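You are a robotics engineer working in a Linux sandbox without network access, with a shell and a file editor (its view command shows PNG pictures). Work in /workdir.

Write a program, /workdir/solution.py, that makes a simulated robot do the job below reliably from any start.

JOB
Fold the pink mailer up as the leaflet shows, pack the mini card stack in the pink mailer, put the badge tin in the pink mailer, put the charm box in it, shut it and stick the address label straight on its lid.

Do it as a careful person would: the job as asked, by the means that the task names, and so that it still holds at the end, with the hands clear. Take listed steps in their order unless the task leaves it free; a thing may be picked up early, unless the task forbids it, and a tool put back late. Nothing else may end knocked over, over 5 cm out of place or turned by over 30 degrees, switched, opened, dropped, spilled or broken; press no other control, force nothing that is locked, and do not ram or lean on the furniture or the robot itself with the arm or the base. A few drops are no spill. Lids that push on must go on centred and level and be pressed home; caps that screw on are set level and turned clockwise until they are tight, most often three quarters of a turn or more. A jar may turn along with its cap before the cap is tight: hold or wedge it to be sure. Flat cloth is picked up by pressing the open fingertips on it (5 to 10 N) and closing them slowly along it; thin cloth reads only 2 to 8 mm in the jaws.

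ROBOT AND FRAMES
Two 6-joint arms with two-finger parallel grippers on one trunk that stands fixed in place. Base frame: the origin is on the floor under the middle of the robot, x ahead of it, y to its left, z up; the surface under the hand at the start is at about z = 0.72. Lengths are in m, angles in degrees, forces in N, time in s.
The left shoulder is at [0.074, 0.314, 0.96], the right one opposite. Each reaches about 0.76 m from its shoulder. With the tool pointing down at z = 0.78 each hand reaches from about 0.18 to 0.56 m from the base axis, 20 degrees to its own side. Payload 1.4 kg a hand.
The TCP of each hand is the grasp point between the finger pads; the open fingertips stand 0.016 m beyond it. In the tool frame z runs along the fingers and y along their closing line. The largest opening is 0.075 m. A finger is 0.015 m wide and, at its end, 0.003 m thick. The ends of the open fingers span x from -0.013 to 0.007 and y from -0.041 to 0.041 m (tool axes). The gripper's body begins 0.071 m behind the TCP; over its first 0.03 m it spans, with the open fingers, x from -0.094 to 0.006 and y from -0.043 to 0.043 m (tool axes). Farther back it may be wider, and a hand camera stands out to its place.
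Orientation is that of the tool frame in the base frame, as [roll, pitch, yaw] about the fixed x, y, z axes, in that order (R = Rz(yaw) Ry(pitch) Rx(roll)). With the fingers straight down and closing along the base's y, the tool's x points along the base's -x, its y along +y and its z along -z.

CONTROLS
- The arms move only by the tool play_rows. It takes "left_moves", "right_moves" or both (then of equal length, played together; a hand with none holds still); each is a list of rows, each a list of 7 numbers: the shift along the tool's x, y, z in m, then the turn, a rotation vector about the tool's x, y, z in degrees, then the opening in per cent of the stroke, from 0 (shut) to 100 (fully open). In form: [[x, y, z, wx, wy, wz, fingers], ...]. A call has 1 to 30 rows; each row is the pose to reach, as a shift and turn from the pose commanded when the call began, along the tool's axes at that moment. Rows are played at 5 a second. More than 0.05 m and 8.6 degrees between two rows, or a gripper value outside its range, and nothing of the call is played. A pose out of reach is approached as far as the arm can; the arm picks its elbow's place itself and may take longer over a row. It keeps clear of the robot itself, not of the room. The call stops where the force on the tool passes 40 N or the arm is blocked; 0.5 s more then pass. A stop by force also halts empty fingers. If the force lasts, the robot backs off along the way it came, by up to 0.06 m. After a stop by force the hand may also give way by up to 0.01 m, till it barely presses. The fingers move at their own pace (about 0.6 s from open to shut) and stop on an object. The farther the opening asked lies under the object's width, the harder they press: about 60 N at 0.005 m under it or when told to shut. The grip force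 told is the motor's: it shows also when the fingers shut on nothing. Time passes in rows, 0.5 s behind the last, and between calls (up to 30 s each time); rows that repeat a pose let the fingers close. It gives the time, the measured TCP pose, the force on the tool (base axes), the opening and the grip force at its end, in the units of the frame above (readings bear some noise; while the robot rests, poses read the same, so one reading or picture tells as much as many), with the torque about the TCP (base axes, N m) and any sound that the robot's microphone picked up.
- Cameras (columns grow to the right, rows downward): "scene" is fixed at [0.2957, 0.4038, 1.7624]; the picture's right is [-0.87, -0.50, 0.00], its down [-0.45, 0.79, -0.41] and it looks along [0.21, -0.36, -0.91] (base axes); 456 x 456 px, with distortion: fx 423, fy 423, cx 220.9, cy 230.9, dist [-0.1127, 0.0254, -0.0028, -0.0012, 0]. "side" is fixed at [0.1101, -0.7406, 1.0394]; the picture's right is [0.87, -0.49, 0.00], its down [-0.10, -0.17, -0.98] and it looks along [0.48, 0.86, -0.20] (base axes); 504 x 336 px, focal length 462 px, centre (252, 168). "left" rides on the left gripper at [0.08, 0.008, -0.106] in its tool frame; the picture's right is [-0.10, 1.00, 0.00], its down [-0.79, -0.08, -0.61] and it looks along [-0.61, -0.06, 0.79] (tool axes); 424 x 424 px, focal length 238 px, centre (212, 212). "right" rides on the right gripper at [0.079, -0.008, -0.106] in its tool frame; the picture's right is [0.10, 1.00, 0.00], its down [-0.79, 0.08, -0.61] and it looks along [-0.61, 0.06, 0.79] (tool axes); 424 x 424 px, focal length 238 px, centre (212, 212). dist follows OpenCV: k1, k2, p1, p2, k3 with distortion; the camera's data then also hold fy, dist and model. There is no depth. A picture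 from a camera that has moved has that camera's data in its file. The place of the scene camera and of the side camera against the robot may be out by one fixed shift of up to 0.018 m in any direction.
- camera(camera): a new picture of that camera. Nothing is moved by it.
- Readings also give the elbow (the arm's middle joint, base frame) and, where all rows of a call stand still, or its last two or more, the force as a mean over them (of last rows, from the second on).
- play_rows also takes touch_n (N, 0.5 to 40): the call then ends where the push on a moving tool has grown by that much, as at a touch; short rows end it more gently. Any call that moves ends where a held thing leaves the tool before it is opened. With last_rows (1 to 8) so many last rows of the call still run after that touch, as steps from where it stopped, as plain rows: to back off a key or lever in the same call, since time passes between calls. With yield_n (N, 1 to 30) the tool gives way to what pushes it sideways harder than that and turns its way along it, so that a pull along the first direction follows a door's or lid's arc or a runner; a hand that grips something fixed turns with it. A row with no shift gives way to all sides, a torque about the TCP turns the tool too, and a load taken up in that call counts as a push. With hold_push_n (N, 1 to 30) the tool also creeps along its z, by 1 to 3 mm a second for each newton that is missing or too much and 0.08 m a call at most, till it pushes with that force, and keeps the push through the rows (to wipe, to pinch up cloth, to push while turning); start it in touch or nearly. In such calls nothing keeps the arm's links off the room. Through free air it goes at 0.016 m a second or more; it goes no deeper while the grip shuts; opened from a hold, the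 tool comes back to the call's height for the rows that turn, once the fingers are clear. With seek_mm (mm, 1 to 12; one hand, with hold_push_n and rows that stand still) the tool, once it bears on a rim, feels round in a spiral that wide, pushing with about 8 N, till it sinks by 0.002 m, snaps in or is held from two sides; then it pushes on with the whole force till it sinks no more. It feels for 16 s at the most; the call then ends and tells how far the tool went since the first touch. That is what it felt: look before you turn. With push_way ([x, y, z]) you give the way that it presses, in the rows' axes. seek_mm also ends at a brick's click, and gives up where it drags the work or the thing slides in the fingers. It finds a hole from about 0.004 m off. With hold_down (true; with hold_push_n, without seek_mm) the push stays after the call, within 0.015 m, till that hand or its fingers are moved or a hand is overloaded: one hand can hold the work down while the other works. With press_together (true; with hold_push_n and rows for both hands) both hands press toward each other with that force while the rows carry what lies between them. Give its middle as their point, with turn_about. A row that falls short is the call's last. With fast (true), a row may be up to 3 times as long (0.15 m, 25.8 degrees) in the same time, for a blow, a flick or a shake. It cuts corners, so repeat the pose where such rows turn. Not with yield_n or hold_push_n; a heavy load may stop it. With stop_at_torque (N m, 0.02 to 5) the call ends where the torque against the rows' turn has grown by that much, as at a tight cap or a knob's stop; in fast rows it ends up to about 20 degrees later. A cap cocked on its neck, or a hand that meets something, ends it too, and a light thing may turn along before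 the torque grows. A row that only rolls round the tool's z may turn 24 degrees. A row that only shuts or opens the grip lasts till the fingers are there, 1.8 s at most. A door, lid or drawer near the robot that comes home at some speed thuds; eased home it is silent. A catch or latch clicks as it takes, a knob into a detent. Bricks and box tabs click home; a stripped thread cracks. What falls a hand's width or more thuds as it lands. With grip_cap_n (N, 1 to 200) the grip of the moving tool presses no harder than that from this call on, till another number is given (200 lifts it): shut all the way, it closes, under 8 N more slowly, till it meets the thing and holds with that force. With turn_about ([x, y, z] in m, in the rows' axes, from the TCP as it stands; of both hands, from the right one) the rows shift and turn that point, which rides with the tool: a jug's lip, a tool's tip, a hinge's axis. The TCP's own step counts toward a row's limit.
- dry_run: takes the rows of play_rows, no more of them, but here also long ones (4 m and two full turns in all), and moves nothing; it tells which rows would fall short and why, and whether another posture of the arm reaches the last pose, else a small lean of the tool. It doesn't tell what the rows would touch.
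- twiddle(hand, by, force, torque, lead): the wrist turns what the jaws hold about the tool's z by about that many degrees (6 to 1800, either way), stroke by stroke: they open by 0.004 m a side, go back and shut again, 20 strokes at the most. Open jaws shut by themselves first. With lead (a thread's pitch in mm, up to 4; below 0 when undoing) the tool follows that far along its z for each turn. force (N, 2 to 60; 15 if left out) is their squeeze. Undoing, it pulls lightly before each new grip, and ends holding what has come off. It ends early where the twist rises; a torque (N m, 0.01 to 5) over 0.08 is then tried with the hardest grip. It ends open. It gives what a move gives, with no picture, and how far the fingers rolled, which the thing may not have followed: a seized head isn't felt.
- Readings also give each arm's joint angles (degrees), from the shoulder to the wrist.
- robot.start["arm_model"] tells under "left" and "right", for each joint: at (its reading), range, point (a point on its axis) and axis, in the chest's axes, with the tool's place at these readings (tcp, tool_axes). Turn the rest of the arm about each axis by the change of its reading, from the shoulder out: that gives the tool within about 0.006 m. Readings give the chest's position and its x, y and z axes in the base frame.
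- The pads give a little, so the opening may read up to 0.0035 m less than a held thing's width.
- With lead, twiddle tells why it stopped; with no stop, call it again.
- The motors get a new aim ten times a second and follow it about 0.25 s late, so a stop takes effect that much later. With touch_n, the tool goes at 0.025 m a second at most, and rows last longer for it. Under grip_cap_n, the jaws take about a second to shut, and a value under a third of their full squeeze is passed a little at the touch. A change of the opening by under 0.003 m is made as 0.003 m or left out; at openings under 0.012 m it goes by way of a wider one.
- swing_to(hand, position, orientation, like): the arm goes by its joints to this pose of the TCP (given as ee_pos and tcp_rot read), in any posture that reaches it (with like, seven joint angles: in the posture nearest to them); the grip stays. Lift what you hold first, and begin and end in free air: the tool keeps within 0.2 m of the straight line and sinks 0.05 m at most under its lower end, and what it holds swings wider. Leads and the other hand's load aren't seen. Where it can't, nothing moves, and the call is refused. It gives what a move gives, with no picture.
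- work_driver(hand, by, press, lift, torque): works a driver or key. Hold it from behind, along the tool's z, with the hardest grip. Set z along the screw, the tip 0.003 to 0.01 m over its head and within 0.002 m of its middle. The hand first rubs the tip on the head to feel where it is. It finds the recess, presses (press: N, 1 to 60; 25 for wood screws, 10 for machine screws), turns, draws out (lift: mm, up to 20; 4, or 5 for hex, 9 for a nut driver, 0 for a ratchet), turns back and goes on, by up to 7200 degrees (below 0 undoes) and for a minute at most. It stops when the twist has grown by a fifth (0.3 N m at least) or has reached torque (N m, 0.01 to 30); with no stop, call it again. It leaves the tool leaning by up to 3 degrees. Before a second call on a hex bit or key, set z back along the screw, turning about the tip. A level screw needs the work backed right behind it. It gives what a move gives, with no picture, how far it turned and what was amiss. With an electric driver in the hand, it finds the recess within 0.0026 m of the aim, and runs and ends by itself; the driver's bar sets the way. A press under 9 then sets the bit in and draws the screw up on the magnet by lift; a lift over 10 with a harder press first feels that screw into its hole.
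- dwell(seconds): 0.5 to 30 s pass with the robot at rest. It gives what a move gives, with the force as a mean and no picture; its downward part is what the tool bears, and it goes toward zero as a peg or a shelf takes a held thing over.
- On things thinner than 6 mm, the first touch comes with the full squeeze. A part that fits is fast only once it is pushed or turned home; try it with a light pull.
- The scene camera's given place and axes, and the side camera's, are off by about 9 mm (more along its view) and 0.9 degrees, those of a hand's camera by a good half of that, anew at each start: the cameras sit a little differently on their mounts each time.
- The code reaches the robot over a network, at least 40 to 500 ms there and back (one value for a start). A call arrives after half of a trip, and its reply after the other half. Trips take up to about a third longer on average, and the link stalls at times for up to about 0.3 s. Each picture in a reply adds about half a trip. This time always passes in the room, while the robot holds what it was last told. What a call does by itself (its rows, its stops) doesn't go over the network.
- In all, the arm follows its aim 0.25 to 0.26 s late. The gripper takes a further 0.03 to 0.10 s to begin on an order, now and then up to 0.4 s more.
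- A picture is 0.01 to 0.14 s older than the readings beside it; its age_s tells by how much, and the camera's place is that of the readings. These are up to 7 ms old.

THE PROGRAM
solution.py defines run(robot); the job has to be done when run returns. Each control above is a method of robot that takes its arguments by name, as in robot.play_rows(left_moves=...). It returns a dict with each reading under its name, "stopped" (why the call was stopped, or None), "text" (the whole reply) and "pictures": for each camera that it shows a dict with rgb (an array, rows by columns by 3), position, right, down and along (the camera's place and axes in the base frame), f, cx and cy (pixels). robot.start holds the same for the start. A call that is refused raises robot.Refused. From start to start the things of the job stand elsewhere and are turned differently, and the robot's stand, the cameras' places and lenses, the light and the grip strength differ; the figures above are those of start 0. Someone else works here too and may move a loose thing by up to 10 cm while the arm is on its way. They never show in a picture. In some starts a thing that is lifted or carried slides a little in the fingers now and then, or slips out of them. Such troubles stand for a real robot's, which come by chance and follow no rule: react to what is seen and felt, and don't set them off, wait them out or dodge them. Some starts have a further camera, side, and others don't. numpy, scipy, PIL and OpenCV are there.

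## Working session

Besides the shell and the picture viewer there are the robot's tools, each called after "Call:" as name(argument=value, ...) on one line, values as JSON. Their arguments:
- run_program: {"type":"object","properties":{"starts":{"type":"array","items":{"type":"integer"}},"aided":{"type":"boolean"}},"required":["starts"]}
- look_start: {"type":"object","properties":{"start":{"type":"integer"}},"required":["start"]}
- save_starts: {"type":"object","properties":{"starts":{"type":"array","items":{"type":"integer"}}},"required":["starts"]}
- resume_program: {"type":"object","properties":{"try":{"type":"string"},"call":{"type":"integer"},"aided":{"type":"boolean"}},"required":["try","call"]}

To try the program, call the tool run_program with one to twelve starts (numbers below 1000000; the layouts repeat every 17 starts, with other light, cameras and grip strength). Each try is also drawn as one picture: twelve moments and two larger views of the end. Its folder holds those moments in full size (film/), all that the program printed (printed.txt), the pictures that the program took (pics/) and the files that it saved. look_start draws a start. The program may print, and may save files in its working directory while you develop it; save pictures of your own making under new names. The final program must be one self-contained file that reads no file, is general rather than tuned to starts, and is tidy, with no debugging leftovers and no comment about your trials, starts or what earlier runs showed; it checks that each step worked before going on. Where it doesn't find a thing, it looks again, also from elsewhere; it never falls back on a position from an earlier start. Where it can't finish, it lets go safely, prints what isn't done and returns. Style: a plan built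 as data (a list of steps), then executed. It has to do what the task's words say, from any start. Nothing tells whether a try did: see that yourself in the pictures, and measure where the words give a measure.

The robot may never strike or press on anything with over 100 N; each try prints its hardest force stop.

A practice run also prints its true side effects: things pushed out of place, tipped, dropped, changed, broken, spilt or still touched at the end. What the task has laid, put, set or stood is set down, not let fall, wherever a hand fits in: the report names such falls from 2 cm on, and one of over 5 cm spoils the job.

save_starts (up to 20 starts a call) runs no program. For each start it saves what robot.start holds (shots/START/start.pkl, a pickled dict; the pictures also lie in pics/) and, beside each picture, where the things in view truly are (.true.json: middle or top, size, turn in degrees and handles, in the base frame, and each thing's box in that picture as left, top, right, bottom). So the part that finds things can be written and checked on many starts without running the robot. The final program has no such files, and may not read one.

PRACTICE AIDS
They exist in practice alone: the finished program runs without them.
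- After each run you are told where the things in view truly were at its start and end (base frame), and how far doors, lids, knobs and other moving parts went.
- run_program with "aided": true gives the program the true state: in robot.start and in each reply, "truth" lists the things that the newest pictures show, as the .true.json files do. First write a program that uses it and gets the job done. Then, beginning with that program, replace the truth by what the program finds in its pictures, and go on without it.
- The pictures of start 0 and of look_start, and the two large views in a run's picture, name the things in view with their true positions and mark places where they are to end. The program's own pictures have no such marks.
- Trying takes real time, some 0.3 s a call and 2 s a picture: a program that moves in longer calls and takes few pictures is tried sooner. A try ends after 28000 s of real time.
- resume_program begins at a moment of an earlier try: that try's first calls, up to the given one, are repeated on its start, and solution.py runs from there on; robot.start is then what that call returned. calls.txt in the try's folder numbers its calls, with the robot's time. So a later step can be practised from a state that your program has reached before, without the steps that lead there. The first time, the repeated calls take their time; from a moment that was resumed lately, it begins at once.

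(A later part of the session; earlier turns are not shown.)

```bash
cd /workdir && cat src/f_fold.py
```

```text
# ---------------------------------------------------------------- folding

Work = namedtuple("Work", "effort side stages pin mailer")
EASY, HARD = 35.0, 90.0
BEST_PLACE = flat_pose(390, -50, 10)


def settled(angle, seconds=0.0):
    """The angle that a crease springs back to after it was held at this one."""
    return max(angle - 7, 0) * (0.63 - 0.13 * np.exp(-seconds / 12))


def resistance(panel, angle, rest):
    """The moment that it takes to fold a panel to an angle from the one that it rests at."""
    outline = PANELS[panel].outline
    return STIFF * 0.017 * np.ptp(outline[outline[:, 0] == 0, 1]) * (angle - max(rest, settled(angle)))


STIFF = 1.0


def chain(side, outer=0.0, bend=0.0):
    """Hinge angles of a side's outer wall, wall top and inner wall."""
    return {f"{SIDE[side]} outer wall": outer, f"{SIDE[side]} wall top": bend / 2, f"{SIDE[side]} inner wall": bend / 2}


def fingertip(finger=0, opening=0.0):
    """The end of one finger (+1 or -1 along the closing line) or of both, in the tool's frame."""
    return FINGERTIP + vec(0, finger * (opening / 2 + 1.5), 0)


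def touching(attitudes, frame, panel, out, along, edge):
    """Poses in which the shut fingers lie against a panel's outer face with their tips at a spot, and how far off the face these are.

    Fingers that meet the panel's free edge first do so as far from their tips as the spot lies from that edge.
    """
    if edge:
        axis = attitudes[:, :3, 2] @ frame[:3, :3]
        slant = np.clip(atan(-axis[:, 2], -axis[:, 0]), 0, 90) * (axis[:, 2] < 0)
        out = out + (PANELS[panel].outline[:, 0].max() - out) * (1 - cos(slant)) + 4 * sin(slant)
    poses = placed(attitudes, (frame @ shift(out, along))[..., :3, 3])
    centres, radii = gripper_balls(0, 0)
    own = BEHIND_TIP[:len(radii)] < 65
    local = apply(inv(frame) @ poses, centres[own])
    offs = np.where(beside(panel, local) < radii[own], radii[own] + local[..., 2], 0).clip(0)
    off, webs = offs.max(-1), centres[own, 0] < -10
    return shift(*np.outer(-frame[:3, 2], off + CARD / 2)) @ poses, np.where(offs[:, webs].max(-1) > offs[:, ~webs].max(-1), np.inf, off)


def skimming(attitudes, point, finger=0, opening=0.0):
    """Poses with a fingertip over this point and the finger's lowest part at its height."""
    poses = placed(attitudes, point, fingertip(finger, opening))
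    centres, radii = gripper_balls(opening, 0)
    end = (BEHIND_TIP[:len(radii)] < 12) & (finger * centres[:, 1] >= 0)
    return shift(z=point[2] - (apply(poses, centres[end])[..., 2] - radii[end]).min(-1)) @ poses


def aside(mailer, side, poses):
    """A cost that keeps a hand's body on its own side of the mailer."""
    return np.maximum(200 - side * apply(inv(mailer.pose) @ poses, vec(-30, 0, -130))[..., 1], 0) / 100


def lying(mailer):
    return {name: frame for name, frame in mailer.frames().items() if frame[2, 2] > cos(4) and frame[2, 3] < TABLE + 12}


def off_card(mailer, poses):
    """An infinite cost for poses in which the fingertips are not well on a panel that lies on the table."""
    off = np.min([beside(name, apply(inv(frame) @ poses, FINGERTIP)) for name, frame in lying(mailer).items()], axis=0)
    return np.where(off > -6, np.inf, 0)


def pinning(mailer, spots, force):
    """A stage in which the shut fingers pin the card to the table at one of some spots, given in the mailer's frame."""
    attitudes = flat_pose(0, 0, heading_of(mailer.pose), 0) @ ATTITUDES[-ATTITUDES[:, 2, 2] > cos(50)]
    down = np.concatenate([skimming(attitudes, apply(mailer.pose, vec(*spot, CARD))) for spot in spots])
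    return Stage(down, 0, mailer, tuple(lying(mailer)), off_card(mailer, down) + 8 * (1 + down[:, 2, 2]), wrench(-force * UP), ALONE)


def holding(cell, side, spots, work, force):
    """Where a hand can pin the mailer to the table, out of the way of the other hand's coming work."""
    pin = pinning(cell.mailer, spots, force)
    off_centre = apply(inv(cell.mailer.pose) @ pin.poses, FINGERTIP)[:, :2] / (16, 28)
    pin = pin._replace(cost=pin.cost + 3 * aside(cell.mailer, side, pin.poses) + (off_centre ** 2).sum(1))
    stages = [pin, Stage(pin.poses @ shift(z=-60), 0, cell.mailer, other=ALONE)]
    stages += [pin._replace(mailer=stage.mailer, other=posture(cell, -side, stage)) for stage in work[::-1]]
    return cell.choose(side, stages)[0]


def posture(cell, side, stage):
    return cell.arms[side].solve(stage.poses)[0], stage.opening, stage.force


def plan_work(cell, side, stages, alike=0, spots=(), force=20.0):
    """Choose one hand's way through some stages and, given spots for it, how the other hand pins the mailer meanwhile."""
    stages, pin = [stage._replace(other=ALONE) for stage in stages], None
    for _ in range(2):
        way = picks(stages, cell.thread(side, stages, alike))
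        effort = cell.effort
        if not spots:
            break
        pin = holding(cell, -side, spots, way, force)
        effort += cell.effort
        if cell.effort < 16:
            break
        stages = [stage._replace(other=posture(cell, -side, pin)) for stage in stages]
    return Work(effort, side, way, pin, cell.mailer)


def easiest(planner, sides):
    """The work as planned for whichever of these hands does it most easily."""
    works = []
    for side in sides:
        with suppress(Trouble):
            works.append(planner(side))
        if works and works[-1].effort < EASY:
            break
    return min(works, key=lambda work: work.effort, default=None)


def following(cell, stages, planned):
    """Stages moved along with the mailer, which stood at `planned` when they were made."""
    motion = cell.mailer.pose @ inv(planned.pose)
    if np.linalg.norm(apply(motion, planned.pose[:3, 3]) - planned.pose[:3, 3]) > 20 or abs(heading_of(motion)) > 8:
        raise Trouble("the mailer has moved")
    return [stage._replace(poses=motion @ stage.poses, mailer=stage.mailer.folded({}, motion @ stage.mailer.pose)) for stage in stages]


def hold(cell, side, stage):
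    """Come down on the mailer along the fingers and stay pressed on it."""
    cell.travel(side, stage.poses @ shift(z=-60), stage.opening)
    look(cell, side)
    down = following(cell, [stage], stage.mailer)[0].poses
    rows = cell.track(side, [Way(shift(z=8) @ down)], 12)
    rows += cell.track(side, [Way(down), Way(None, None, stage.force)], 4, rows)
    cell.play({side: rows})


def lift_off(cell, side, distance=60):
    """Take the push away and back off, as nearly along the fingers as there is room."""
    arm = cell.arms[side]
    swerves = np.stack(grid((0, -0.4, 0.4), (0, -0.4, 0.4), (0, 0.6, 3)), 1)
    ways, cost = distance * unit(swerves - arm.target[:3, 2]), np.minimum(np.linalg.norm(swerves, axis=1), 1) * 8
    for share in (0.2, 0.5, 1):
        joints, room = arm.solve(shift(*share * ways.T) @ arm.target)
        short = np.minimum([room - 3, *cell.margins(side, joints, Stage(None, arm.grip, cell.mailer)).values()], 0)
        cost += (short ** 2).sum(0) / 4 + 1000 * (room < 0)
    cell.move(side, Way(None), Way(shift(*ways[cost.argmin()]) @ arm.target), pace=15)


def begin(cell, work):
    """Bring the hands to the start of some work; gives its stages, fitted to where the mailer is then seen."""
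    cell.park(work.side if work.pin else -work.side)
    if work.pin:
        hold(cell, -work.side, work.pin)
    cell.travel(work.side, following(cell, work.stages, work.mailer)[0].poses, work.stages[0].opening)
    look(cell, work.side)
    return following(cell, work.stages, work.mailer)


def between(start, goal, share):
    """A pose on the table part of the way from one to another."""
    return flat_pose(*(start + (goal - start) * share)[:2, 3], heading_of(start) + wrap(heading_of(goal) - heading_of(start)) * share)


def remoteness(start, goal):
    """How far one pose on the table is from another, counting a degree as three millimetres."""
    return np.linalg.norm(np.r_[(goal - start)[:2, 3], 3 * wrap(heading_of(goal) - heading_of(start))])


def drawn(mailer, spot, goal):
    """How near to a goal one pull at a spot brings the flat mailer; off its middle, a pull also turns it."""
    lever = np.subtract(spot, (53, 0))
    spin = vec(-lever[1], lever[0]) / (lever @ lever + 21000)
    rates = np.vstack([np.eye(2) + np.outer((spot[1], -spot[0]), spin), 3 * np.degrees(spin)])
    wanted = inv(mailer.pose) @ goal
    pull = np.linalg.lstsq(rates, np.r_[wanted[:2, 3], 3 * heading_of(wanted)], rcond=None)[0]
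    return mailer.pose @ flat_pose(*rates @ pull * (1, 1, 1 / 3) * min(1, 70 / np.linalg.norm(pull)), z=0)


def dragging(mailer, spot, goal):
    """Stages in which the shut fingertips press on the card and draw it along; they slip on it by most of its way."""
    pull = apply(inv(mailer.pose) @ goal, vec(*spot, 0)) - vec(*spot, 0)
    down = pinning(mailer, [spot - 0.4 * pull[:2]], 4.0)
    way, stages = mailer.pose[:3, :3] @ (1.8 * pull + 6 * unit(pull)), []
    for share in (0, 0.5, 1):
        state, poses = mailer.folded({}, between(mailer.pose, goal, share)), shift(*share * way) @ down.poses
        stages.append(down._replace(poses=poses, mailer=state, cost=3 * down.cost + (off_card(state, poses) if share == 1 else 0)))
    above = [stage._replace(poses=shift(z=height) @ stage.poses, force=FREE, cost=0.0)
             for stage, height in ((stages[0], 60), (stages[0], 8), (stages[0], 0), (stages[-1], 60))]
    return above[:3] + stages + above[3:]


def gripping(frame, out, along, tilt, flip):
    """Poses that grip a panel with the fingertips at a spot, from its free edge, turned by `tilt` in its plane."""
    return frame @ shift(out, along) @ turn(2, tilt) @ turn(1, -90) @ turn(2, 90 * flip) @ shift(*-FINGERTIP)


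def towing(mailer, goal):
    """Stages in which the fingers take the standing front wall and carry the mailer by it."""
    along, tilt, flip = grid((-40, -25, 25, 40), range(-45, 46, 15), (1, -1))
    stages = []
    for share, out, opening, lift in ((0, 95, 40, 0), (0, 40, 40, 0), (0, 40, 0, 0), (0, 40, 0, 3), (0.5, 40, 0, 3), (1, 40, 0, 3),
                                      (1, 40, 0, 0), (1, 40, 40, 0), (1, 95, 40, 0)):
        state = mailer.folded({}, between(mailer.pose, goal, share))
        poses = shift(z=lift) @ gripping(state.frames()["front wall"], out, along, tilt, flip)
        stages.append(Stage(poses, opening, state, ("front wall",), (tilt / 45) ** 2 + (along / 40) ** 2 / 3))
    return stages


def next_stroke(cell, goal):
    """The work that brings the mailer nearest to a goal in one go; None if there is none that brings it much nearer."""
    mailer, far = cell.mailer, remoteness(cell.mailer.pose, goal)
    if mailer.angles["front wall"] > 60:
        strokes = [(None, between(mailer.pose, goal, share * min(1, 200 / far))) for share in (1, 0.6, 0.3)]
    else:
        spots = [(0, 0), (83, 0), (165, 0), (235, 0)] + [(0, side * y) for side in SIDE for y in (60, 120, 180)]
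        strokes = [(spot, between(mailer.pose, drawn(mailer, spot, goal), share)) for spot in spots for share in (1, 0.6)]
    crowded = crowding(cell, mailer)
    left = [remoteness(aim, goal) + max(crowding(cell, mailer.folded({}, aim)) - crowded - 25, 0) / 4 for _, aim in strokes]
    best, least = None, far - 8
    for remains, (spot, aim) in sorted(zip(left, strokes), key=lambda pair: pair[0]):
        for side in SIDE if remains < least else ():
            with suppress(Trouble):
                stages = dragging(mailer, spot, aim) if spot else towing(mailer, aim)
                work = plan_work(cell, side, stages, len(stages) - 1)
                cost = remains + work.effort / 3 + np.linalg.norm((cell.arms[side].target - work.stages[0].poses)[:3, 3]) / 100
                best, least = (work, cost) if cost < least else (best, least)
    return best


def slide(cell, goal):
    """Bring the mailer as near to a place on the table as the hands can, stroke by stroke."""
    for _ in range(10):
        say("   slide", round(remoteness(cell.mailer.pose, goal)), six_of(inv(goal) @ cell.mailer.pose)[[0, 1, 5]])
        work = remoteness(cell.mailer.pose, goal) > 20 and next_stroke(cell, goal)
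        if not work:
            return
        stages = begin(cell, work)
        rows = cell.track(work.side, ways_of(stages[1:2]), 12)
        rows += cell.track(work.side, ways_of(stages[2:4]), 4, rows)
        rows += cell.track(work.side, ways_of(stages[4:]), 10, rows)
        cell.play({work.side: rows})
        cell.mailer = stages[-1].mailer
        look(cell, work.side, moved=40)


def crowding(cell, mailer):
    """A cost for the mailer's being too near other things, or over the table's edge."""
    corners = np.concatenate([apply(frame, np.c_[outline, np.zeros(len(outline))]) for name, frame in mailer.frames().items()
                              for ends in [PANELS[name].outline] for outline in (ends, (ends + np.roll(ends, 1, 0)) / 2)])
    gaps = [block.distance(corners).min() - (35 if name == "address label" else 15) for name, block in cell.blocks.items()]
    worked = [mailer.point(name, 70, 0) for name in ("front wall", "left inner wall", "right inner wall")]
    gaps.append(apply(inv(cell.places["table's edge"]), worked)[:, 0].min() - 10)
    return (np.minimum(gaps, 0) ** 2).sum() / 4


def good_places(cell):
    """Places that the mailer has room in, those first that suit the arms best and are nearest."""
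    poses = flat_pose(*grid(range(325, 446, 15), range(-230, 71, 20), range(-20, 31, 5)))
    costs = np.array([(remoteness(BEST_PLACE, pose) / 25) ** 2 + remoteness(cell.mailer.pose, pose) / 40
                      + crowding(cell, cell.mailer.folded({}, pose)) for pose in poses])
    chosen = []
    for i in np.argsort(costs):
        if costs[i] < costs.min() + 45 and all(remoteness(pose, poses[i]) > 32 for pose in chosen):
            chosen.append(poses[i])
    return chosen


def arranged(cell, planner, sides):
    """Some work, planned; if the arms cannot do it well where the mailer stands, it is first slid to where they can."""
    mailer, work = cell.mailer, easiest(planner, sides)
    best, least = None, work.effort - EASY if work else np.inf
    for pose in good_places(cell)[:14] if least > HARD - EASY else ():
        cell.mailer = mailer.folded({}, pose)
        elsewhere = easiest(planner, sides)
        if elsewhere and elsewhere.effort < least:
            best, least = pose, elsewhere.effort
        if least < EASY:
            break
    cell.mailer = mailer
    if best is not None:
        slide(cell, best)
        work = easiest(planner, sides)
    if work is None:
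        raise Trouble("the arms cannot get at the work")
    return work


def eased(cell, work, hinge, seconds):
    """Keep a panel at the end of its way for a while; gives the stages that let it spring back, and where it will rest."""
    cell.wait(seconds)
    rest = settled(work[-1].mailer.angles[hinge], seconds + 2)
    back = [(stage, stage.mailer.angles[hinge]) for stage in work[-2::-1] if stage.mailer.angles[hinge] > rest - 14]
    return [stage._replace(force=stage.force * np.clip((angle - rest) / (angle - settled(angle)), 0, 1)) for stage, angle in back], rest


def prying(mailer, panel, alongs, pin, rock=32):
    """Stages in which one finger pins the card behind a crease while the other grips the panel's edge and takes it up."""
    reach, start = PANELS[panel].outline[:, 0].max(), mailer.angles[panel]
    hinge = mailer.folded({panel: 0}).frames()[panel]
    fin, along, nod = grid((90, -90), alongs, range(-40, 41, 10))
    behind = min(OPEN - reach - 1, 16)

    def stage(tilt, gripped=False, height=0.0, force=pin, share=1.0):
        angle = start + max(tilt, 0) * (1 + behind / reach) * gripped
        width = reach * cos(angle - tilt) + behind * cos(tilt) - 3 if gripped else OPEN
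        pivot = hinge @ shift(-behind, along, CARD / 2 + height)
        poses = pivot @ turn(1, -tilt) @ shift(width / 2 + 3, 0, 6 * np.abs(sin(nod))) @ turn(0, nod) @ attitude(fin) @ shift(*-FINGERTIP)
        load = wrench(-force * UP, share * (pivot[:, :3, 3] - apply(poses, FINGERTIP)))
        return Stage(poses, reach * cos(start) - 7 if gripped else OPEN, mailer.folded({panel: angle}), (panel, PANELS[panel].parent),
                     np.abs(nod) / 30, load)

    return ([stage(-2, height=height, force=0) for height in (45, 18, 0)] + [stage(-2, share=0), stage(-2, True, share=0.6)]
            + [stage(tilt, True) for tilt in (rock / 2, rock)] + [stage(rock), stage(rock / 2, height=25, force=0)])


def level(cell, side, stage):
    """Press both open fingertips down; tells how the planned poses must be moved to lie as the fingers found the work."""
    arm, correction = cell.arms[side], np.eye(4)
    ends = [fingertip(finger, stage.opening) for finger in (1, -1)]
    for _ in range(2):
        cell.move(side, Way(correction @ stage.poses, None, stage.force), pace=4)
        planned = apply(stage.poses, ends)
        rise = apply(arm.pose, ends)[:, 2] - planned[:, 2]
        line = planned[0] - planned[1]
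        tilt = unit(np.cross(line, UP)) * atan(rise[0] - rise[1], np.linalg.norm(line))
        correction = shift(z=rise.mean()) @ about(planned.mean(0), pose_of(np.r_[0, 0, 0, tilt]))
        say("   level", rise)
    return correction


def pry(cell, panel, sides, alongs, least, squeeze, pin, rock=34, pace=9, tries=6):
    """Pry a flat panel up, again and again, until it stays open by an angle."""
    side = arranged(cell, lambda side: plan_work(cell, side, prying(cell.mailer, panel, alongs, pin, rock), 8), sides).side
    cell.park(-side)
    variant = cell.thread(side, prying(cell.mailer, panel, alongs, pin, rock), 8)
    cell.travel(side, picks(prying(cell.mailer, panel, alongs, pin, rock), variant)[0].poses, OPEN)
    for attempt in range(tries + 1):
        cell.follow(side, picks(prying(cell.mailer, panel, alongs, pin, rock), variant)[1:2], pace=12)
        look(cell, side, [span(panel, 0, 35)] * (attempt > 0))
        if cell.mailer.angles[panel] >= least or attempt == tries:
            break
        work = picks(prying(cell.mailer, panel, alongs, pin, rock), variant)
        cell.follow(side, work[2:3], pace=5)
        correction = level(cell, side, work[3])
        work = [stage._replace(poses=correction @ stage.poses) for stage in work]
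        cell.follow(side, work[3:4], pace=5)
        cell.move(side, Way(None, work[4].opening, work[4].force), pace=9, grip_cap_n=squeeze)
        cell.trace("in %.0f" % work[4].opening, side)
        cell.follow(side, work[5:7], pace=pace, fast=pace > 9, rest=1)
        cell.trace("up", side, SIDE[side])
        cell.follow(side, work[7:8], pace=3, grip_cap_n=200)
        cell.follow(side, work[8:], pace=12)
    cell.follow(side, picks(prying(cell.mailer, panel, alongs, pin, rock), variant)[:1], pace=15)
    if cell.mailer.angles[panel] < least:
        raise Trouble(f"the {panel} does not come up")


def paging(mailer, side, top):
    """Stages that take the lid by a wing and turn it over like a page; the card may swivel in the fingers."""
    wall, wing = "back wall", f"{SIDE[side]} lid wing"
    tilt, bend, flip = grid(range(-50, 51, 10), range(0, 50, 8), (1, -1))
    start, ajar = mailer.angles[wall], mailer.angles[wing]

    def stage(angle, opening=0.0):
        state = mailer.folded({wall: angle, "lid": 0})
        poses = gripping(state.frames()["lid"] @ PANELS[wing].hinge @ turn(1, -bend), 28, -side * 52, side * tilt, flip)
        return Stage(poses, opening, state, (wing, "lid"), (bend / 25) ** 2 + (tilt / 50) ** 2)

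    taken = stage(start, 24)
    entry = placed(taken.poses, mailer.point(wing, 60, -side * 56) + vec(0, 0, max(20 - ajar, 0) / 3))
    return ([taken._replace(poses=shift(z=30) @ entry, touches=()), taken._replace(poses=entry), taken]
            + [stage(angle) for angle in np.linspace(start, top, 13)])


def raise_back_wall(cell, side, top=126, seconds=28):
    wall, spots = "back wall", [(x, -side * 55) for x in (-38, -26)]
    work = begin(cell, arranged(cell, lambda side: plan_work(cell, side, paging(cell.mailer, side, top), 3, spots, 22), [side]))
    cell.follow(side, work[:3], pace=7)
    cell.trace("at", side, SIDE[side])
    cell.move(side, Way(None, 0), rest=1, grip_cap_n=200)
    cell.trace("grip", side, "scene")
    cell.follow(side, work[3:9], pace=14)
    cell.trace("turn", side, "scene")
    cell.follow(side, work[9:], pace=14)
    cell.trace("turn", side, "scene")
    back, rest = eased(cell, work, wall, seconds)
    cell.follow(side, back, pace=14)
    cell.trace("back", side, "scene")
    cell.mailer = cell.mailer.folded({wall: rest})
    cell.move(side, Way(None, 50), rest=1)
    lift_off(cell, side)
    lift_off(cell, -side)
    look(cell, -side, [span(wall, 50, 110), span("lid", -10, 40)])


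def pushing(state, side, panel, spot, rest, lengthwise=0.0, edge=False):
    """A stage in which the shut fingers push a panel round from its outer face, and with a force toward its hinge."""
    frame = state.frames()[panel]
    poses, off = touching(flat_pose(0, 0, heading_of(state.pose), 0) @ ATTITUDES, frame, panel, *spot, edge)
    force = frame[:3, :3] @ vec(-lengthwise, 0, resistance(panel, state.angles[panel], rest) / spot[0])
    return Stage(poses, 0, state, (), np.where(off > 17, np.inf, (off / 7) ** 2 + aside(state, side, poses)), wrench(force))


def straddling(state, point, toward, lean, opening, touches, nods):
    """A stage with the leading fingertip at a point and the other one behind it; the hand may nod about the line through them."""
    nod, flip = grid(nods, (90, -90))
    poses = shift(*point) @ turn(2, heading_of(state.pose) + toward) @ turn(1, -lean) @ shift(-opening / 2) @ turn(0, nod) @ attitude(flip)
    return Stage(poses @ shift(*-FINGERTIP), opening, state, touches, (nod / 40) ** 2)


def coming_up(mailer, stage, away):
    """Two stages that bring the fingers in beside where they begin to push."""
    return [Stage(shift(*away) @ stage.poses @ shift(z=-back), 0, mailer) for back in (60, 0)]


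def carrying_over(mailer, side, end, top):
    """Stages in which the shut fingers get behind the front or the back wall and carry it over the base.

    Toward the end the lid may lean on the hand that holds the base.
    """
    wall = f"{END[end]} wall"
    rest, push = mailer.angles[wall], []
    for angle in np.linspace(rest + 2, top, int((top - rest) / 13) + 1):
        state = mailer.folded({wall: angle, "lid": mailer.angles["lid"] - max(angle - 122, 0) * (end == BACK)})
        spot = np.interp(angle, (60, 120), (50, 48)), -side * np.interp(angle, (45, 90), (60, 40)) if end == FRONT else side * 66
        push.append(pushing(state, side, wall, spot, rest, np.interp(angle, (45, 70), (1.5, 0)), end == FRONT))
    return coming_up(mailer, push[0], 16 * end * mailer.pose[:3, 0]) + push


def rolling(mailer, side):
    """Stages that plough a side's outer wall up against the ears, go over its top and pinch the inner wall against it."""
    outer, inner = f"{SIDE[side]} outer wall", f"{SIDE[side]} inner wall"
    raised, bent = mailer.angles[outer], mailer.angles[inner] + mailer.angles[f"{SIDE[side]} wall top"]

    def push(panel, angle, bend, out, lengthwise=0.0, along=16):
        return pushing(mailer.folded(chain(side, angle, bend)), side, panel, (out, side * along), raised if panel == outer else bent / 2,
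                       lengthwise, angle < 10)

    stages = [push(*values) for values in ((inner, 0, bent + 2, 49, 1.5), (inner, 7, max(bent + 8, 32), 40, 1, -10), (inner, 15, max(bent + 8, 37), 12, 0.5, 25),
                                           (outer, 24, max(bent + 4, 36), 58, 0.5, -10)) if values[1] + 6 > raised]
    stages += [push(outer, angle, max(bent, 76 - angle), 54) for angle in (max(raised + 2, 48), 72, 92)]
    stages += [push(inner, *values) for values in ((85, 40, 20), (81, 65, 30))]
    touches = carried_by(outer) + [f"{SIDE[side]} {end} ear" for end in END.values()]
    for angles, out, lean, opening, force in (((78, 85), 30, 5, 0, 1), ((78, 85), 30, -2, 30, 1), ((78, 85), 30, 2, 63, 1), ((78, 90), 30, 25, 66, 1),
                                              ((85, 100), 32, 27, 43, 0.5), ((90, 135), 33, 5, 34, 0), ((90, 172), 33, 0, 14, 0)):
        state = mailer.folded(chain(side, *angles))
        stage = straddling(state, state.point(inner, out, side * 16, -CARD / 2), -side * 90, lean, opening, touches, range(-52, 53, 4))
        stages.append(stage._replace(force=wrench(STIFF * force * state.frames()[inner][:3, 2])))
    return coming_up(mailer, stages[0], 16 * side * mailer.pose[:3, 1]) + stages


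def roll_in(cell, side):
    spots = [(x, -side * y) for x in (-20, -6, 8) for y in (28, 45)]
    work = begin(cell, arranged(cell, lambda side: plan_work(cell, side, rolling(cell.mailer, side), 2, spots), [side]))
    cell.follow(side, work[:2], pace=9)
    cell.trace("in", side, SIDE[side])
    for i in range(2, len(work)):
        cell.follow(side, work[i:i + 1], pace=8)
        cell.trace("roll", side, "scene")
    for squeeze in (8, 25, 60):
        cell.move(side, Way(None, 0), rest=5, grip_cap_n=squeeze)
        cell.trace("pinch", side, SIDE[side]); cell.trace("pinch", side, "scene")
        if cell.sounds: break
    cell.sounds = []
    cell.mailer = work[-1].mailer
    cell.move(side, Way(None, 26), rest=1, grip_cap_n=200)
    cell.trace("open", side, SIDE[side])
    lift_off(cell, side)
    lift_off(cell, -side)
    cell.park(side); cell.park(-side)
    look(cell, None, [[chain(side, outer, bend) for outer in range(20, 80, 5) for bend in range(20, 121, 10)]])


def stepwise(cell, side, stages, **options):
    if not STEP: return cell.follow(side, stages, **options)
    for stage in stages:
        cell.follow(side, [stage], **options); cell.trace("F%.1f" % np.linalg.norm(stage.force[:3]), side, "scene")


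STEP = 0


def carry_over(cell, end, top=146, seconds=10):
    wall = f"{END[end]} wall"
    planned = arranged(cell, lambda side: plan_work(cell, side, carrying_over(cell.mailer, side, end, top), 2,
                                                    [(-end * x, -side * y) for x, y in ((12, 20), (12, 42), (24, 25), (24, 48), (33, 52), (40, 60))]), (end, -end))
    side, work = planned.side, begin(cell, planned)
    cell.follow(side, work[:2], pace=9)
    cell.trace("in", side)
    stepwise(cell, side, work[2:], pace=8)
    back, rest = eased(cell, work, wall, seconds)
    cell.trace("held", side, "scene")
    cell.follow(side, back, pace=12)
    cell.mailer = cell.mailer.folded({wall: rest})
    lift_off(cell, side)
    lift_off(cell, -side)
    look(cell, None, [span(wall, 50, 110)])


def turning_in(mailer, side, end, top):
    """Stages in which the shut fingers push an ear, low down, round into the box."""
    ear = f"{SIDE[side]} {END[end]} ear"
    along, rest = -side * end * 17, mailer.angles[ear]
    push = [pushing(mailer.folded({ear: angle}), side, ear, (34, along), rest) for angle in np.linspace(rest + 2, top, 10)]
    return coming_up(mailer, push[0], -14 * mailer.frames()[ear][:3, 2] + 4 * UP) + push


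def fold_ear(cell, side, end, top=163, seconds=3):
    ear, spots = f"{SIDE[side]} {END[end]} ear", [(x, -side * y) for x in (-16, 0, 16) for y in (15, 42)]
    work = begin(cell, arranged(cell, lambda side: plan_work(cell, side, turning_in(cell.mailer, side, end, top), 2, spots, 22), [side]))
    cell.follow(side, work[:2], pace=9)
    cell.trace("in", side, SIDE[side])
    stepwise(cell, side, work[2:], pace=9)
    back, rest = eased(cell, work, ear, seconds)
    cell.follow(side, back, pace=12)
    cell.mailer = cell.mailer.folded({ear: rest})
    lift_off(cell, side)
    lift_off(cell, -side)
    look(cell, -side, [span(ear, 40, 120)])
```

```bash
cd /workdir && cat src/a_geom.py src/b_arm.py
```

```text
"""Fold the pink mailer, pack it, shut it and label it.

Lengths are in millimetres, angles in degrees, forces in newtons; poses are 4 x 4 matrices.
The mailer's own frame has x toward the lid, y to the left and z up from the table.
"""
from collections import namedtuple
from contextlib import suppress

import cv2
import numpy as np
from scipy.ndimage import map_coordinates
from scipy.optimize import least_squares
from scipy.spatial.transform import Rotation

TABLE = 720.0
CARD = 3.0
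LEFT, RIGHT = 1, -1
FRONT, BACK = -1, 1
SIDE = {LEFT: "left", RIGHT: "right"}
END = {FRONT: "front", BACK: "back"}


class Trouble(Exception):
    """A step could not be carried out or did not have its effect."""


class OutOfReach(Trouble):
    """The robot ended a move to keep clear of itself or of a joint's end."""


# ---------------------------------------------------------------- geometry

def vec(*values):
    return np.array(values, float)


def sin(angle):
    return np.sin(np.radians(angle))


def cos(angle):
    return np.cos(np.radians(angle))


def atan(y, x):
    return np.degrees(np.arctan2(y, x))


def wrap(angle, period=360):
    return (angle + period / 2) % period - period / 2


def unit(v):
    return v / np.linalg.norm(v, axis=-1, keepdims=True)


def turn(axis, angle):
    """Rotation(s) about the x (0), y (1) or z (2) axis."""
    i, j = (axis + 1) % 3, (axis + 2) % 3
    pose = np.tile(np.eye(4), np.shape(angle) + (1, 1))
    pose[..., i, i] = pose[..., j, j] = cos(angle)
    pose[..., j, i] = sin(angle)
    pose[..., i, j] = -sin(angle)
    return pose


def shift(x=0.0, y=0.0, z=0.0):
    pose = np.tile(np.eye(4), np.broadcast(x, y, z).shape + (1, 1))
    pose[..., 0, 3], pose[..., 1, 3], pose[..., 2, 3] = x, y, z
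    return pose


def pose_of(six):
    """Pose from a shift and a rotation vector."""
    pose = shift(*six[:3])
    pose[:3, :3] = Rotation.from_rotvec(six[3:], degrees=True).as_matrix()
    return pose


def six_of(pose):
    return np.r_[pose[:3, 3], Rotation.from_matrix(pose[:3, :3]).as_rotvec(degrees=True)]


def apply(pose, points):
    return np.asarray(points, float) @ np.swapaxes(pose[..., :3, :3], -1, -2) + (
        pose[..., None, :3, 3] if np.ndim(points) > 1 else pose[..., :3, 3])


def about(point, rotation):
    return shift(*point) @ rotation @ shift(*-np.asarray(point, float))


def flat_pose(x, y, heading, z=TABLE):
    return shift(x, y, z) @ turn(2, heading)


def camera_pose(picture):
    pose = shift(*1000 * np.array(picture["position"]))
    pose[:3, :3] = Rotation.from_matrix(np.transpose([picture["right"], picture["down"], picture["along"]])).as_matrix()
    return pose


def heading_of(pose):
    return atan(pose[1, 0], pose[0, 0])


def attitude(fin, toward=0.0, lean=0.0):
    """Fingers down with the gripper's body toward `fin`, then tipped by `lean` toward `toward`."""
    return turn(2, toward) @ turn(1, -np.asarray(lean)) @ turn(2, np.subtract(fin, toward)) @ turn(1, 180)


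def grid(*ranges):
    """All combinations of the given values, one array for each range."""
    return [a.ravel() for a in np.meshgrid(*[np.asarray(r, float) for r in ranges], indexing="ij")]


inv = np.linalg.inv


# ---------------------------------------------------------------- the mailer

Panel = namedtuple("Panel", "parent hinge outline")
HALF_DEPTH, WALL_HEIGHT, LID_DEPTH = 51.5, 63.3, 99.8
EAR_HINGE, OUTER_HINGE, WING_HINGE = 84.9, 88.25, 77.3
CHAIN_END = 218.6


def mailer_panels():
    """Each panel's hinge on its parent, and its outline (out from the hinge, along the hinge)."""
    def strip(length, near, far=None):
        return [(0, -near), (length, -(far or near)), (length, far or near), (0, near)]

    def mirrored(outline, sign):
        return [(u, sign * v) for u, v in outline][::sign]

    ear = [(0, 3.3), (43, 3.3), (47, 7), (47, 44.8), (21.2, 59.7), (0, 59.7)]
    wing = [(0, 0.8), (12, 5.4), (24, 11.2), (38, 23.6), (53.4, 43.6), (53.4, 73.3), (0, 92.5)]
    tuck = [(0, -72.5), (38.5, -72.5), (50.5, -67.5), (55.5, -55.5), (55.5, 55.5), (50.5, 67.5), (38.5, 72.5), (0, 72.5)]
    table = [
        ("base", None, (0, 0, 0), [(u - HALF_DEPTH, v) for u, v in strip(2 * HALF_DEPTH, OUTER_HINGE)]),
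        ("front wall", "base", (-HALF_DEPTH, 0, 180), strip(62.5, EAR_HINGE)),
        ("back wall", "base", (HALF_DEPTH, 0, 0), strip(WALL_HEIGHT, EAR_HINGE)),
        ("lid", "back wall", (WALL_HEIGHT, 0, 0), strip(LID_DEPTH, WING_HINGE)),
        ("tuck flap", "lid", (LID_DEPTH, 0, 0), tuck)]
    for s, side in SIDE.items():
        table += [(f"{side} {end} ear", f"{end} wall", (0, e * s * EAR_HINGE, e * s * 90), mirrored(ear, -e * s))
                  for e, end in END.items()]
        table += [
            (f"{side} outer wall", "base", (0, s * OUTER_HINGE, s * 90), strip(63, 53)),
            (f"{side} wall top", f"{side} outer wall", (63, 0, 0), strip(7, 49)),
            (f"{side} inner wall", f"{side} wall top", (7, 0, 0), strip(60.4, 49, 46)),
            (f"{side} lid wing", "lid", (0, s * WING_HINGE, s * 90), mirrored(wing, -s))]
    return {name: Panel(parent, flat_pose(*hinge, z=0 if parent else CARD / 2), np.array(outline, float))
            for name, parent, hinge, outline in table}


PANELS = mailer_panels()


def beside(panel, points):
    """How far points, given in a panel's frame, lie outside its outline."""
    outline = PANELS[panel].outline
    normals = unit(np.roll(outline, -1, 0) - outline)[:, ::-1] * (1, -1)
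    return (points[..., :2] @ normals.T - (normals * outline).sum(1)).max(-1)


class Mailer:
    """Where the mailer stands and how far each of its hinges is folded."""

    def __init__(self, pose, angles=None):
        self.pose = pose
        self.angles = {**dict.fromkeys(PANELS, 0.0), **(angles or {})}

    def folded(self, angles, pose=None):
        return Mailer(self.pose if pose is None else pose, {**self.angles, **angles})

    def frames(self):
        frames = {None: self.pose}
        for name, panel in PANELS.items():
            frames[name] = frames[panel.parent] @ panel.hinge @ turn(1, -self.angles[name])
        del frames[None]
        return frames

    def point(self, panel, out, along, above=0.0):
        """A point given on a panel; `above` counts from the card's middle toward its inner face."""
        return apply(self.frames()[panel], vec(out, along, above))

    def distance(self, points, without=()):
        nearest = np.full(points.shape[:-1], np.inf)
        for name, frame in self.frames().items():
            if name not in without:
                local = (points - frame[:3, 3]) @ frame[:3, :3]
                nearest = np.minimum(nearest, np.hypot(np.maximum(beside(name, local), 0), local[..., 2]))
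        return nearest - CARD / 2


class Block:
    """An upright box that the arms have to keep clear of."""

    def __init__(self, pose, size):
        self.pose, self.size = pose, np.asarray(size, float)

    def distance(self, points):
        beyond = np.abs((points - self.pose[:3, 3]) @ self.pose[:3, :3]) - self.size / 2
        return np.linalg.norm(np.maximum(beyond, 0), axis=-1) + np.minimum(beyond.max(-1), 0)
# ---------------------------------------------------------------- the arms

JOINTS = [0, 1, 3, 4, 5, 6]
JOINT_RANGE = np.array([[-148, -88, 2, -88, 2, -118], [173, 118, 175, 88, 178, 118]], float)
JOINT_STIFFNESS = vec(80, 80, 80, 20, 20, 20) * 1000 * np.pi / 180
JOINT_FRICTION = vec(0.27, 0.68, 0.42, 0.4, 0.5, 0.4)
JOINT_SAG = vec(0, 0.025, 0.076, 0.464, 0.229, 0) / 1000
JOINT_PLAY = vec(0, 0.12, 0.08, 0.15, 0.33, 0)
UPPER_ARM, FOREARM, WRIST, TOOL = vec(0, 0, 264), vec(245, 0, 60), vec(74, 0, 0), vec(44, 0, 166.4)
OPEN = 75.0
FINGERTIP = vec(1, 0, 16)
BEAM = Block(shift(55, 0, 825), (215, 800, 68))

FREE = np.zeros(6)
Way = namedtuple("Way", "pose grip force", defaults=(None, FREE))


def wrench(force, offset=(0, 0, 0)):
    """A force that acts this far from the middle of the fingertips, and its moment about that."""
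    return np.concatenate(np.broadcast_arrays(force, np.cross(offset, force)), -1)


def gripper_balls(opening, side):
    """Centres and radii of balls that fill the gripper."""
    finger = [(5.5 - 0.14 * h, 16 - h, 1.5 + 0.14 * h) for h in (2, 6, 10.5, 16, 22.5, 30, 39, 50, 63)]
    finger += [(-4.5, 14, 1.6), (-12, 2, 2), (-20, -12, 2.5), (-28, -25, 3), (-52, -37, 3), (-80, -46, 3), (-90, -53, 4),
               (-14, -25, 5), (-25, -40, 7), (-50, -49, 6)]
    balls = [(x, s * (opening / 2 + r), z, r) for x, z, r in finger for s in (1, -1)]
    balls += [(x, y, -69, 15) for x in (-7, -32, -56, -81) for y in (-30, 0, 30)]
    balls += [(-44, 0, -110, 31), (-44, 0, -140, 31), (10, 8 * side, -122, 8), (35, 8 * side, -118, 8),
              (60, 8 * side, -114, 8), (85, 8 * side, -111, 18)]
    balls = np.array(balls, float)
    return balls[:, :3], balls[:, 3]


ARM_BALLS = {4: vec((0, 0, 0, 33), (0, 0, 34, 33), (4, 0, 68, 32)),
             3: vec((2, -12, 2, 43), (0, 14, 0, 38), (48, 0, 58, 35), (48, 0, 0, 38)),
             2: vec((40, 0, 40, 44), (78, 0, 55, 38), (120, 0, 57, 34), (160, 0, 60, 36), (205, 0, 62, 40)),
             1: vec((0, 0, 260, 52), (0, 0, 205, 38), (0, 0, 160, 38), (0, 0, 115, 38))}
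ARM_RADII = np.concatenate([balls[:, 3] for balls in ARM_BALLS.values()])
BEHIND_TIP = np.r_[FINGERTIP[2] - gripper_balls(0, 1)[0][:, 2], np.full(len(ARM_RADII), 200.0)]


class Arm:
    """One arm: its kinematics as read and as calibrated, and what it was last told."""

    def __init__(self, side, start):
        self.side, self.name = side, SIDE[side]
        self.foot = shift(*1000 * np.add(start["chest position"], start["arm_model"][self.name]["point"][0]))
        self.foot[2, 3] = 1000 * start["chest position"][2]
        self.signs = vec(-side, 1, 1, 1, side, -side)
        self.errors = np.zeros(18)      # joint offsets, the foot's pose, the camera's pose on the tool
        self.read(start)
        self.lens = inv(self.reading) @ camera_pose(start["pictures"][self.name])
        self.command, self.aim = self.reading, self.joints
        self.grip, self.force, self.drift = min(OPEN, self.width), FREE, np.zeros(6)

    def read(self, reply):
        self.reading = shift(*1000 * np.array(reply[self.name + "_ee_pos"]))
        self.reading[:3, :3] = Rotation.from_euler("xyz", reply[self.name + "_tcp_rot"], degrees=True).as_matrix()
        self.joints = self.inverse(self.reading)[0]
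        self.width = 1000 * reply[self.name + "_grip_width"]
        self.load = np.array(reply[self.name + "_contact_force"])

    def links(self, joints):
        """Frames of the six links and of the tool, as the motors reckon them."""
        a = np.moveaxis((joints - vec(0, 0, 90, 0, 90, 0)) * self.signs, -1, 0)
        frames = [self.foot @ turn(2, a[0])]
        for offset, axis, angle in zip((vec(20, 0, 0), UPPER_ARM, FOREARM, WRIST, np.zeros(3)), (1, 1, 1, 2, 0), a[1:]):
            frames.append(frames[-1] @ shift(*offset) @ turn(axis, angle))
        return frames + [frames[-1] @ turn(1, 90) @ shift(*TOOL)]

    def inverse(self, pose):
        """Joint angles for tool poses as the motors reckon them, and how far these stay inside the arm's range."""
        wrist = inv(self.foot) @ pose @ shift(*-TOOL) @ turn(1, -90)
        swing = atan(wrist[..., 1, 3], wrist[..., 0, 3])
        m = turn(2, -swing) @ wrist
        pitch = atan(-m[..., 2, 0], m[..., 0, 0])
        pitch = np.where(pitch < -120, pitch + 360, pitch)
        out, up = m[..., 0, 3] - 20 - WRIST[0] * cos(pitch), m[..., 2, 3] + WRIST[0] * sin(pitch)
        upper, fore, span = UPPER_ARM[2], np.linalg.norm(FOREARM), np.hypot(out, up)
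        bend = np.degrees(np.arccos(np.clip((span ** 2 - upper ** 2 - fore ** 2) / (2 * upper * fore), -1, 1)))
        shoulder = atan(out, up) - atan(fore * sin(bend), upper + fore * cos(bend))
        elbow = bend - atan(FOREARM[0], FOREARM[2])
        joints = np.stack([swing, shoulder, elbow, pitch - shoulder - elbow,
                           np.degrees(np.arcsin(np.clip(m[..., 1, 0], -1, 1))), atan(-m[..., 1, 2], m[..., 1, 1])], -1)
        joints = joints * self.signs + vec(0, 0, 90, 0, 90, 0)
        room = np.minimum(joints - JOINT_RANGE[0], JOINT_RANGE[1] - joints)
        room[..., 4] -= 12
        return joints, np.minimum(room.min(-1), np.minimum(bend - 18, (upper + fore - span) / 2))

    def torques(self, frames, point, force, first=6):
        """Joint torques of a force and moment at a point that the joints before `first` carry."""
        arms = np.stack([f[..., :3, 3] for f in frames[:6]], -2)
        axes = np.stack([f[..., :3, axis] for f, axis in zip(frames, (2, 1, 1, 1, 2, 0))], -2)
        moments = np.cross(point[..., None, :] - arms, force[..., None, :3]) + force[..., None, 3:]
        return (axes * moments).sum(-1) * self.signs * (np.arange(6) < first)

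    def sag(self, joints, force=FREE):
        """How far the links hang off their motors under their own weight while the tool pushes with this force."""
        f = self.links(joints)
        masses = [(1, UPPER_ARM / 2, 1.3), (2, FOREARM / 2, 0.9), (3, WRIST / 2, 0.45),
                  (6, vec(-44, 0, -170), 0.35), (6, vec(-35, 0, -90), 0.6)]
        weight = sum(self.torques(f, apply(f[i], at), wrench(vec(0, 0, -9.81 * kg)), min(i + 1, 6)) for i, at, kg in masses)
        weight = weight - self.torques(f, apply(f[6], FINGERTIP), force)
        return JOINT_SAG * weight + JOINT_PLAY * np.tanh(weight / 100)

    def mounting(self):
        return self.foot @ pose_of(self.errors[6:12]) @ inv(self.foot)

    def true_lens(self):
        return shift(*self.errors[12:15]) @ self.lens @ pose_of(np.r_[0, 0, 0, self.errors[15:]])

    def true_links(self, joints, force=FREE):
        return [self.mounting() @ f for f in self.links(joints + self.errors[:6] + self.sag(joints, force))]

    def solve(self, pose):
        """Motor angles that truly bring the tool to these poses, and their room to the limits."""
        joints, room = self.inverse(inv(self.mounting()) @ pose)
        joints = joints - self.errors[:6] - self.sag(joints)
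        return joints, np.minimum(room, np.minimum(joints - JOINT_RANGE[0], JOINT_RANGE[1] - joints).min(-1))

    @property
    def pose(self):
        return self.true_links(self.joints, self.force)[-1]

    @property
    def target(self):
        return self.true_links(self.aim)[-1]

    def balls(self, links, opening):
        centres, radii = gripper_balls(opening, self.side)
        parts = [apply(links[6], centres)] + [apply(links[i], balls[:, :3]) for i, balls in ARM_BALLS.items()]
        return np.concatenate(parts, -2), np.r_[radii, ARM_RADII]

    def strained(self, joints, force):
        """The motors' aim that makes the soft joints stand at these angles and push with this force."""
        if not np.any(force):
            return joints
        frames = self.links(joints)
        bend = self.torques(frames, apply(frames[6], FINGERTIP), force) / JOINT_STIFFNESS
        return joints + bend + self.sag(joints) - self.sag(joints, force)

    def compensated(self, joints, force):
        """The pose to command for these angles and this force, with a lead for the joints' friction."""
        self.drift = np.clip(self.drift + (joints - self.aim) / 0.15, -1, 1)
        self.aim, self.force = joints, force
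        aim = self.strained(joints, force) + JOINT_FRICTION * self.drift
        return self.links(np.clip(aim, JOINT_RANGE[0] + 0.5, JOINT_RANGE[1] - 0.5))[-1]
```

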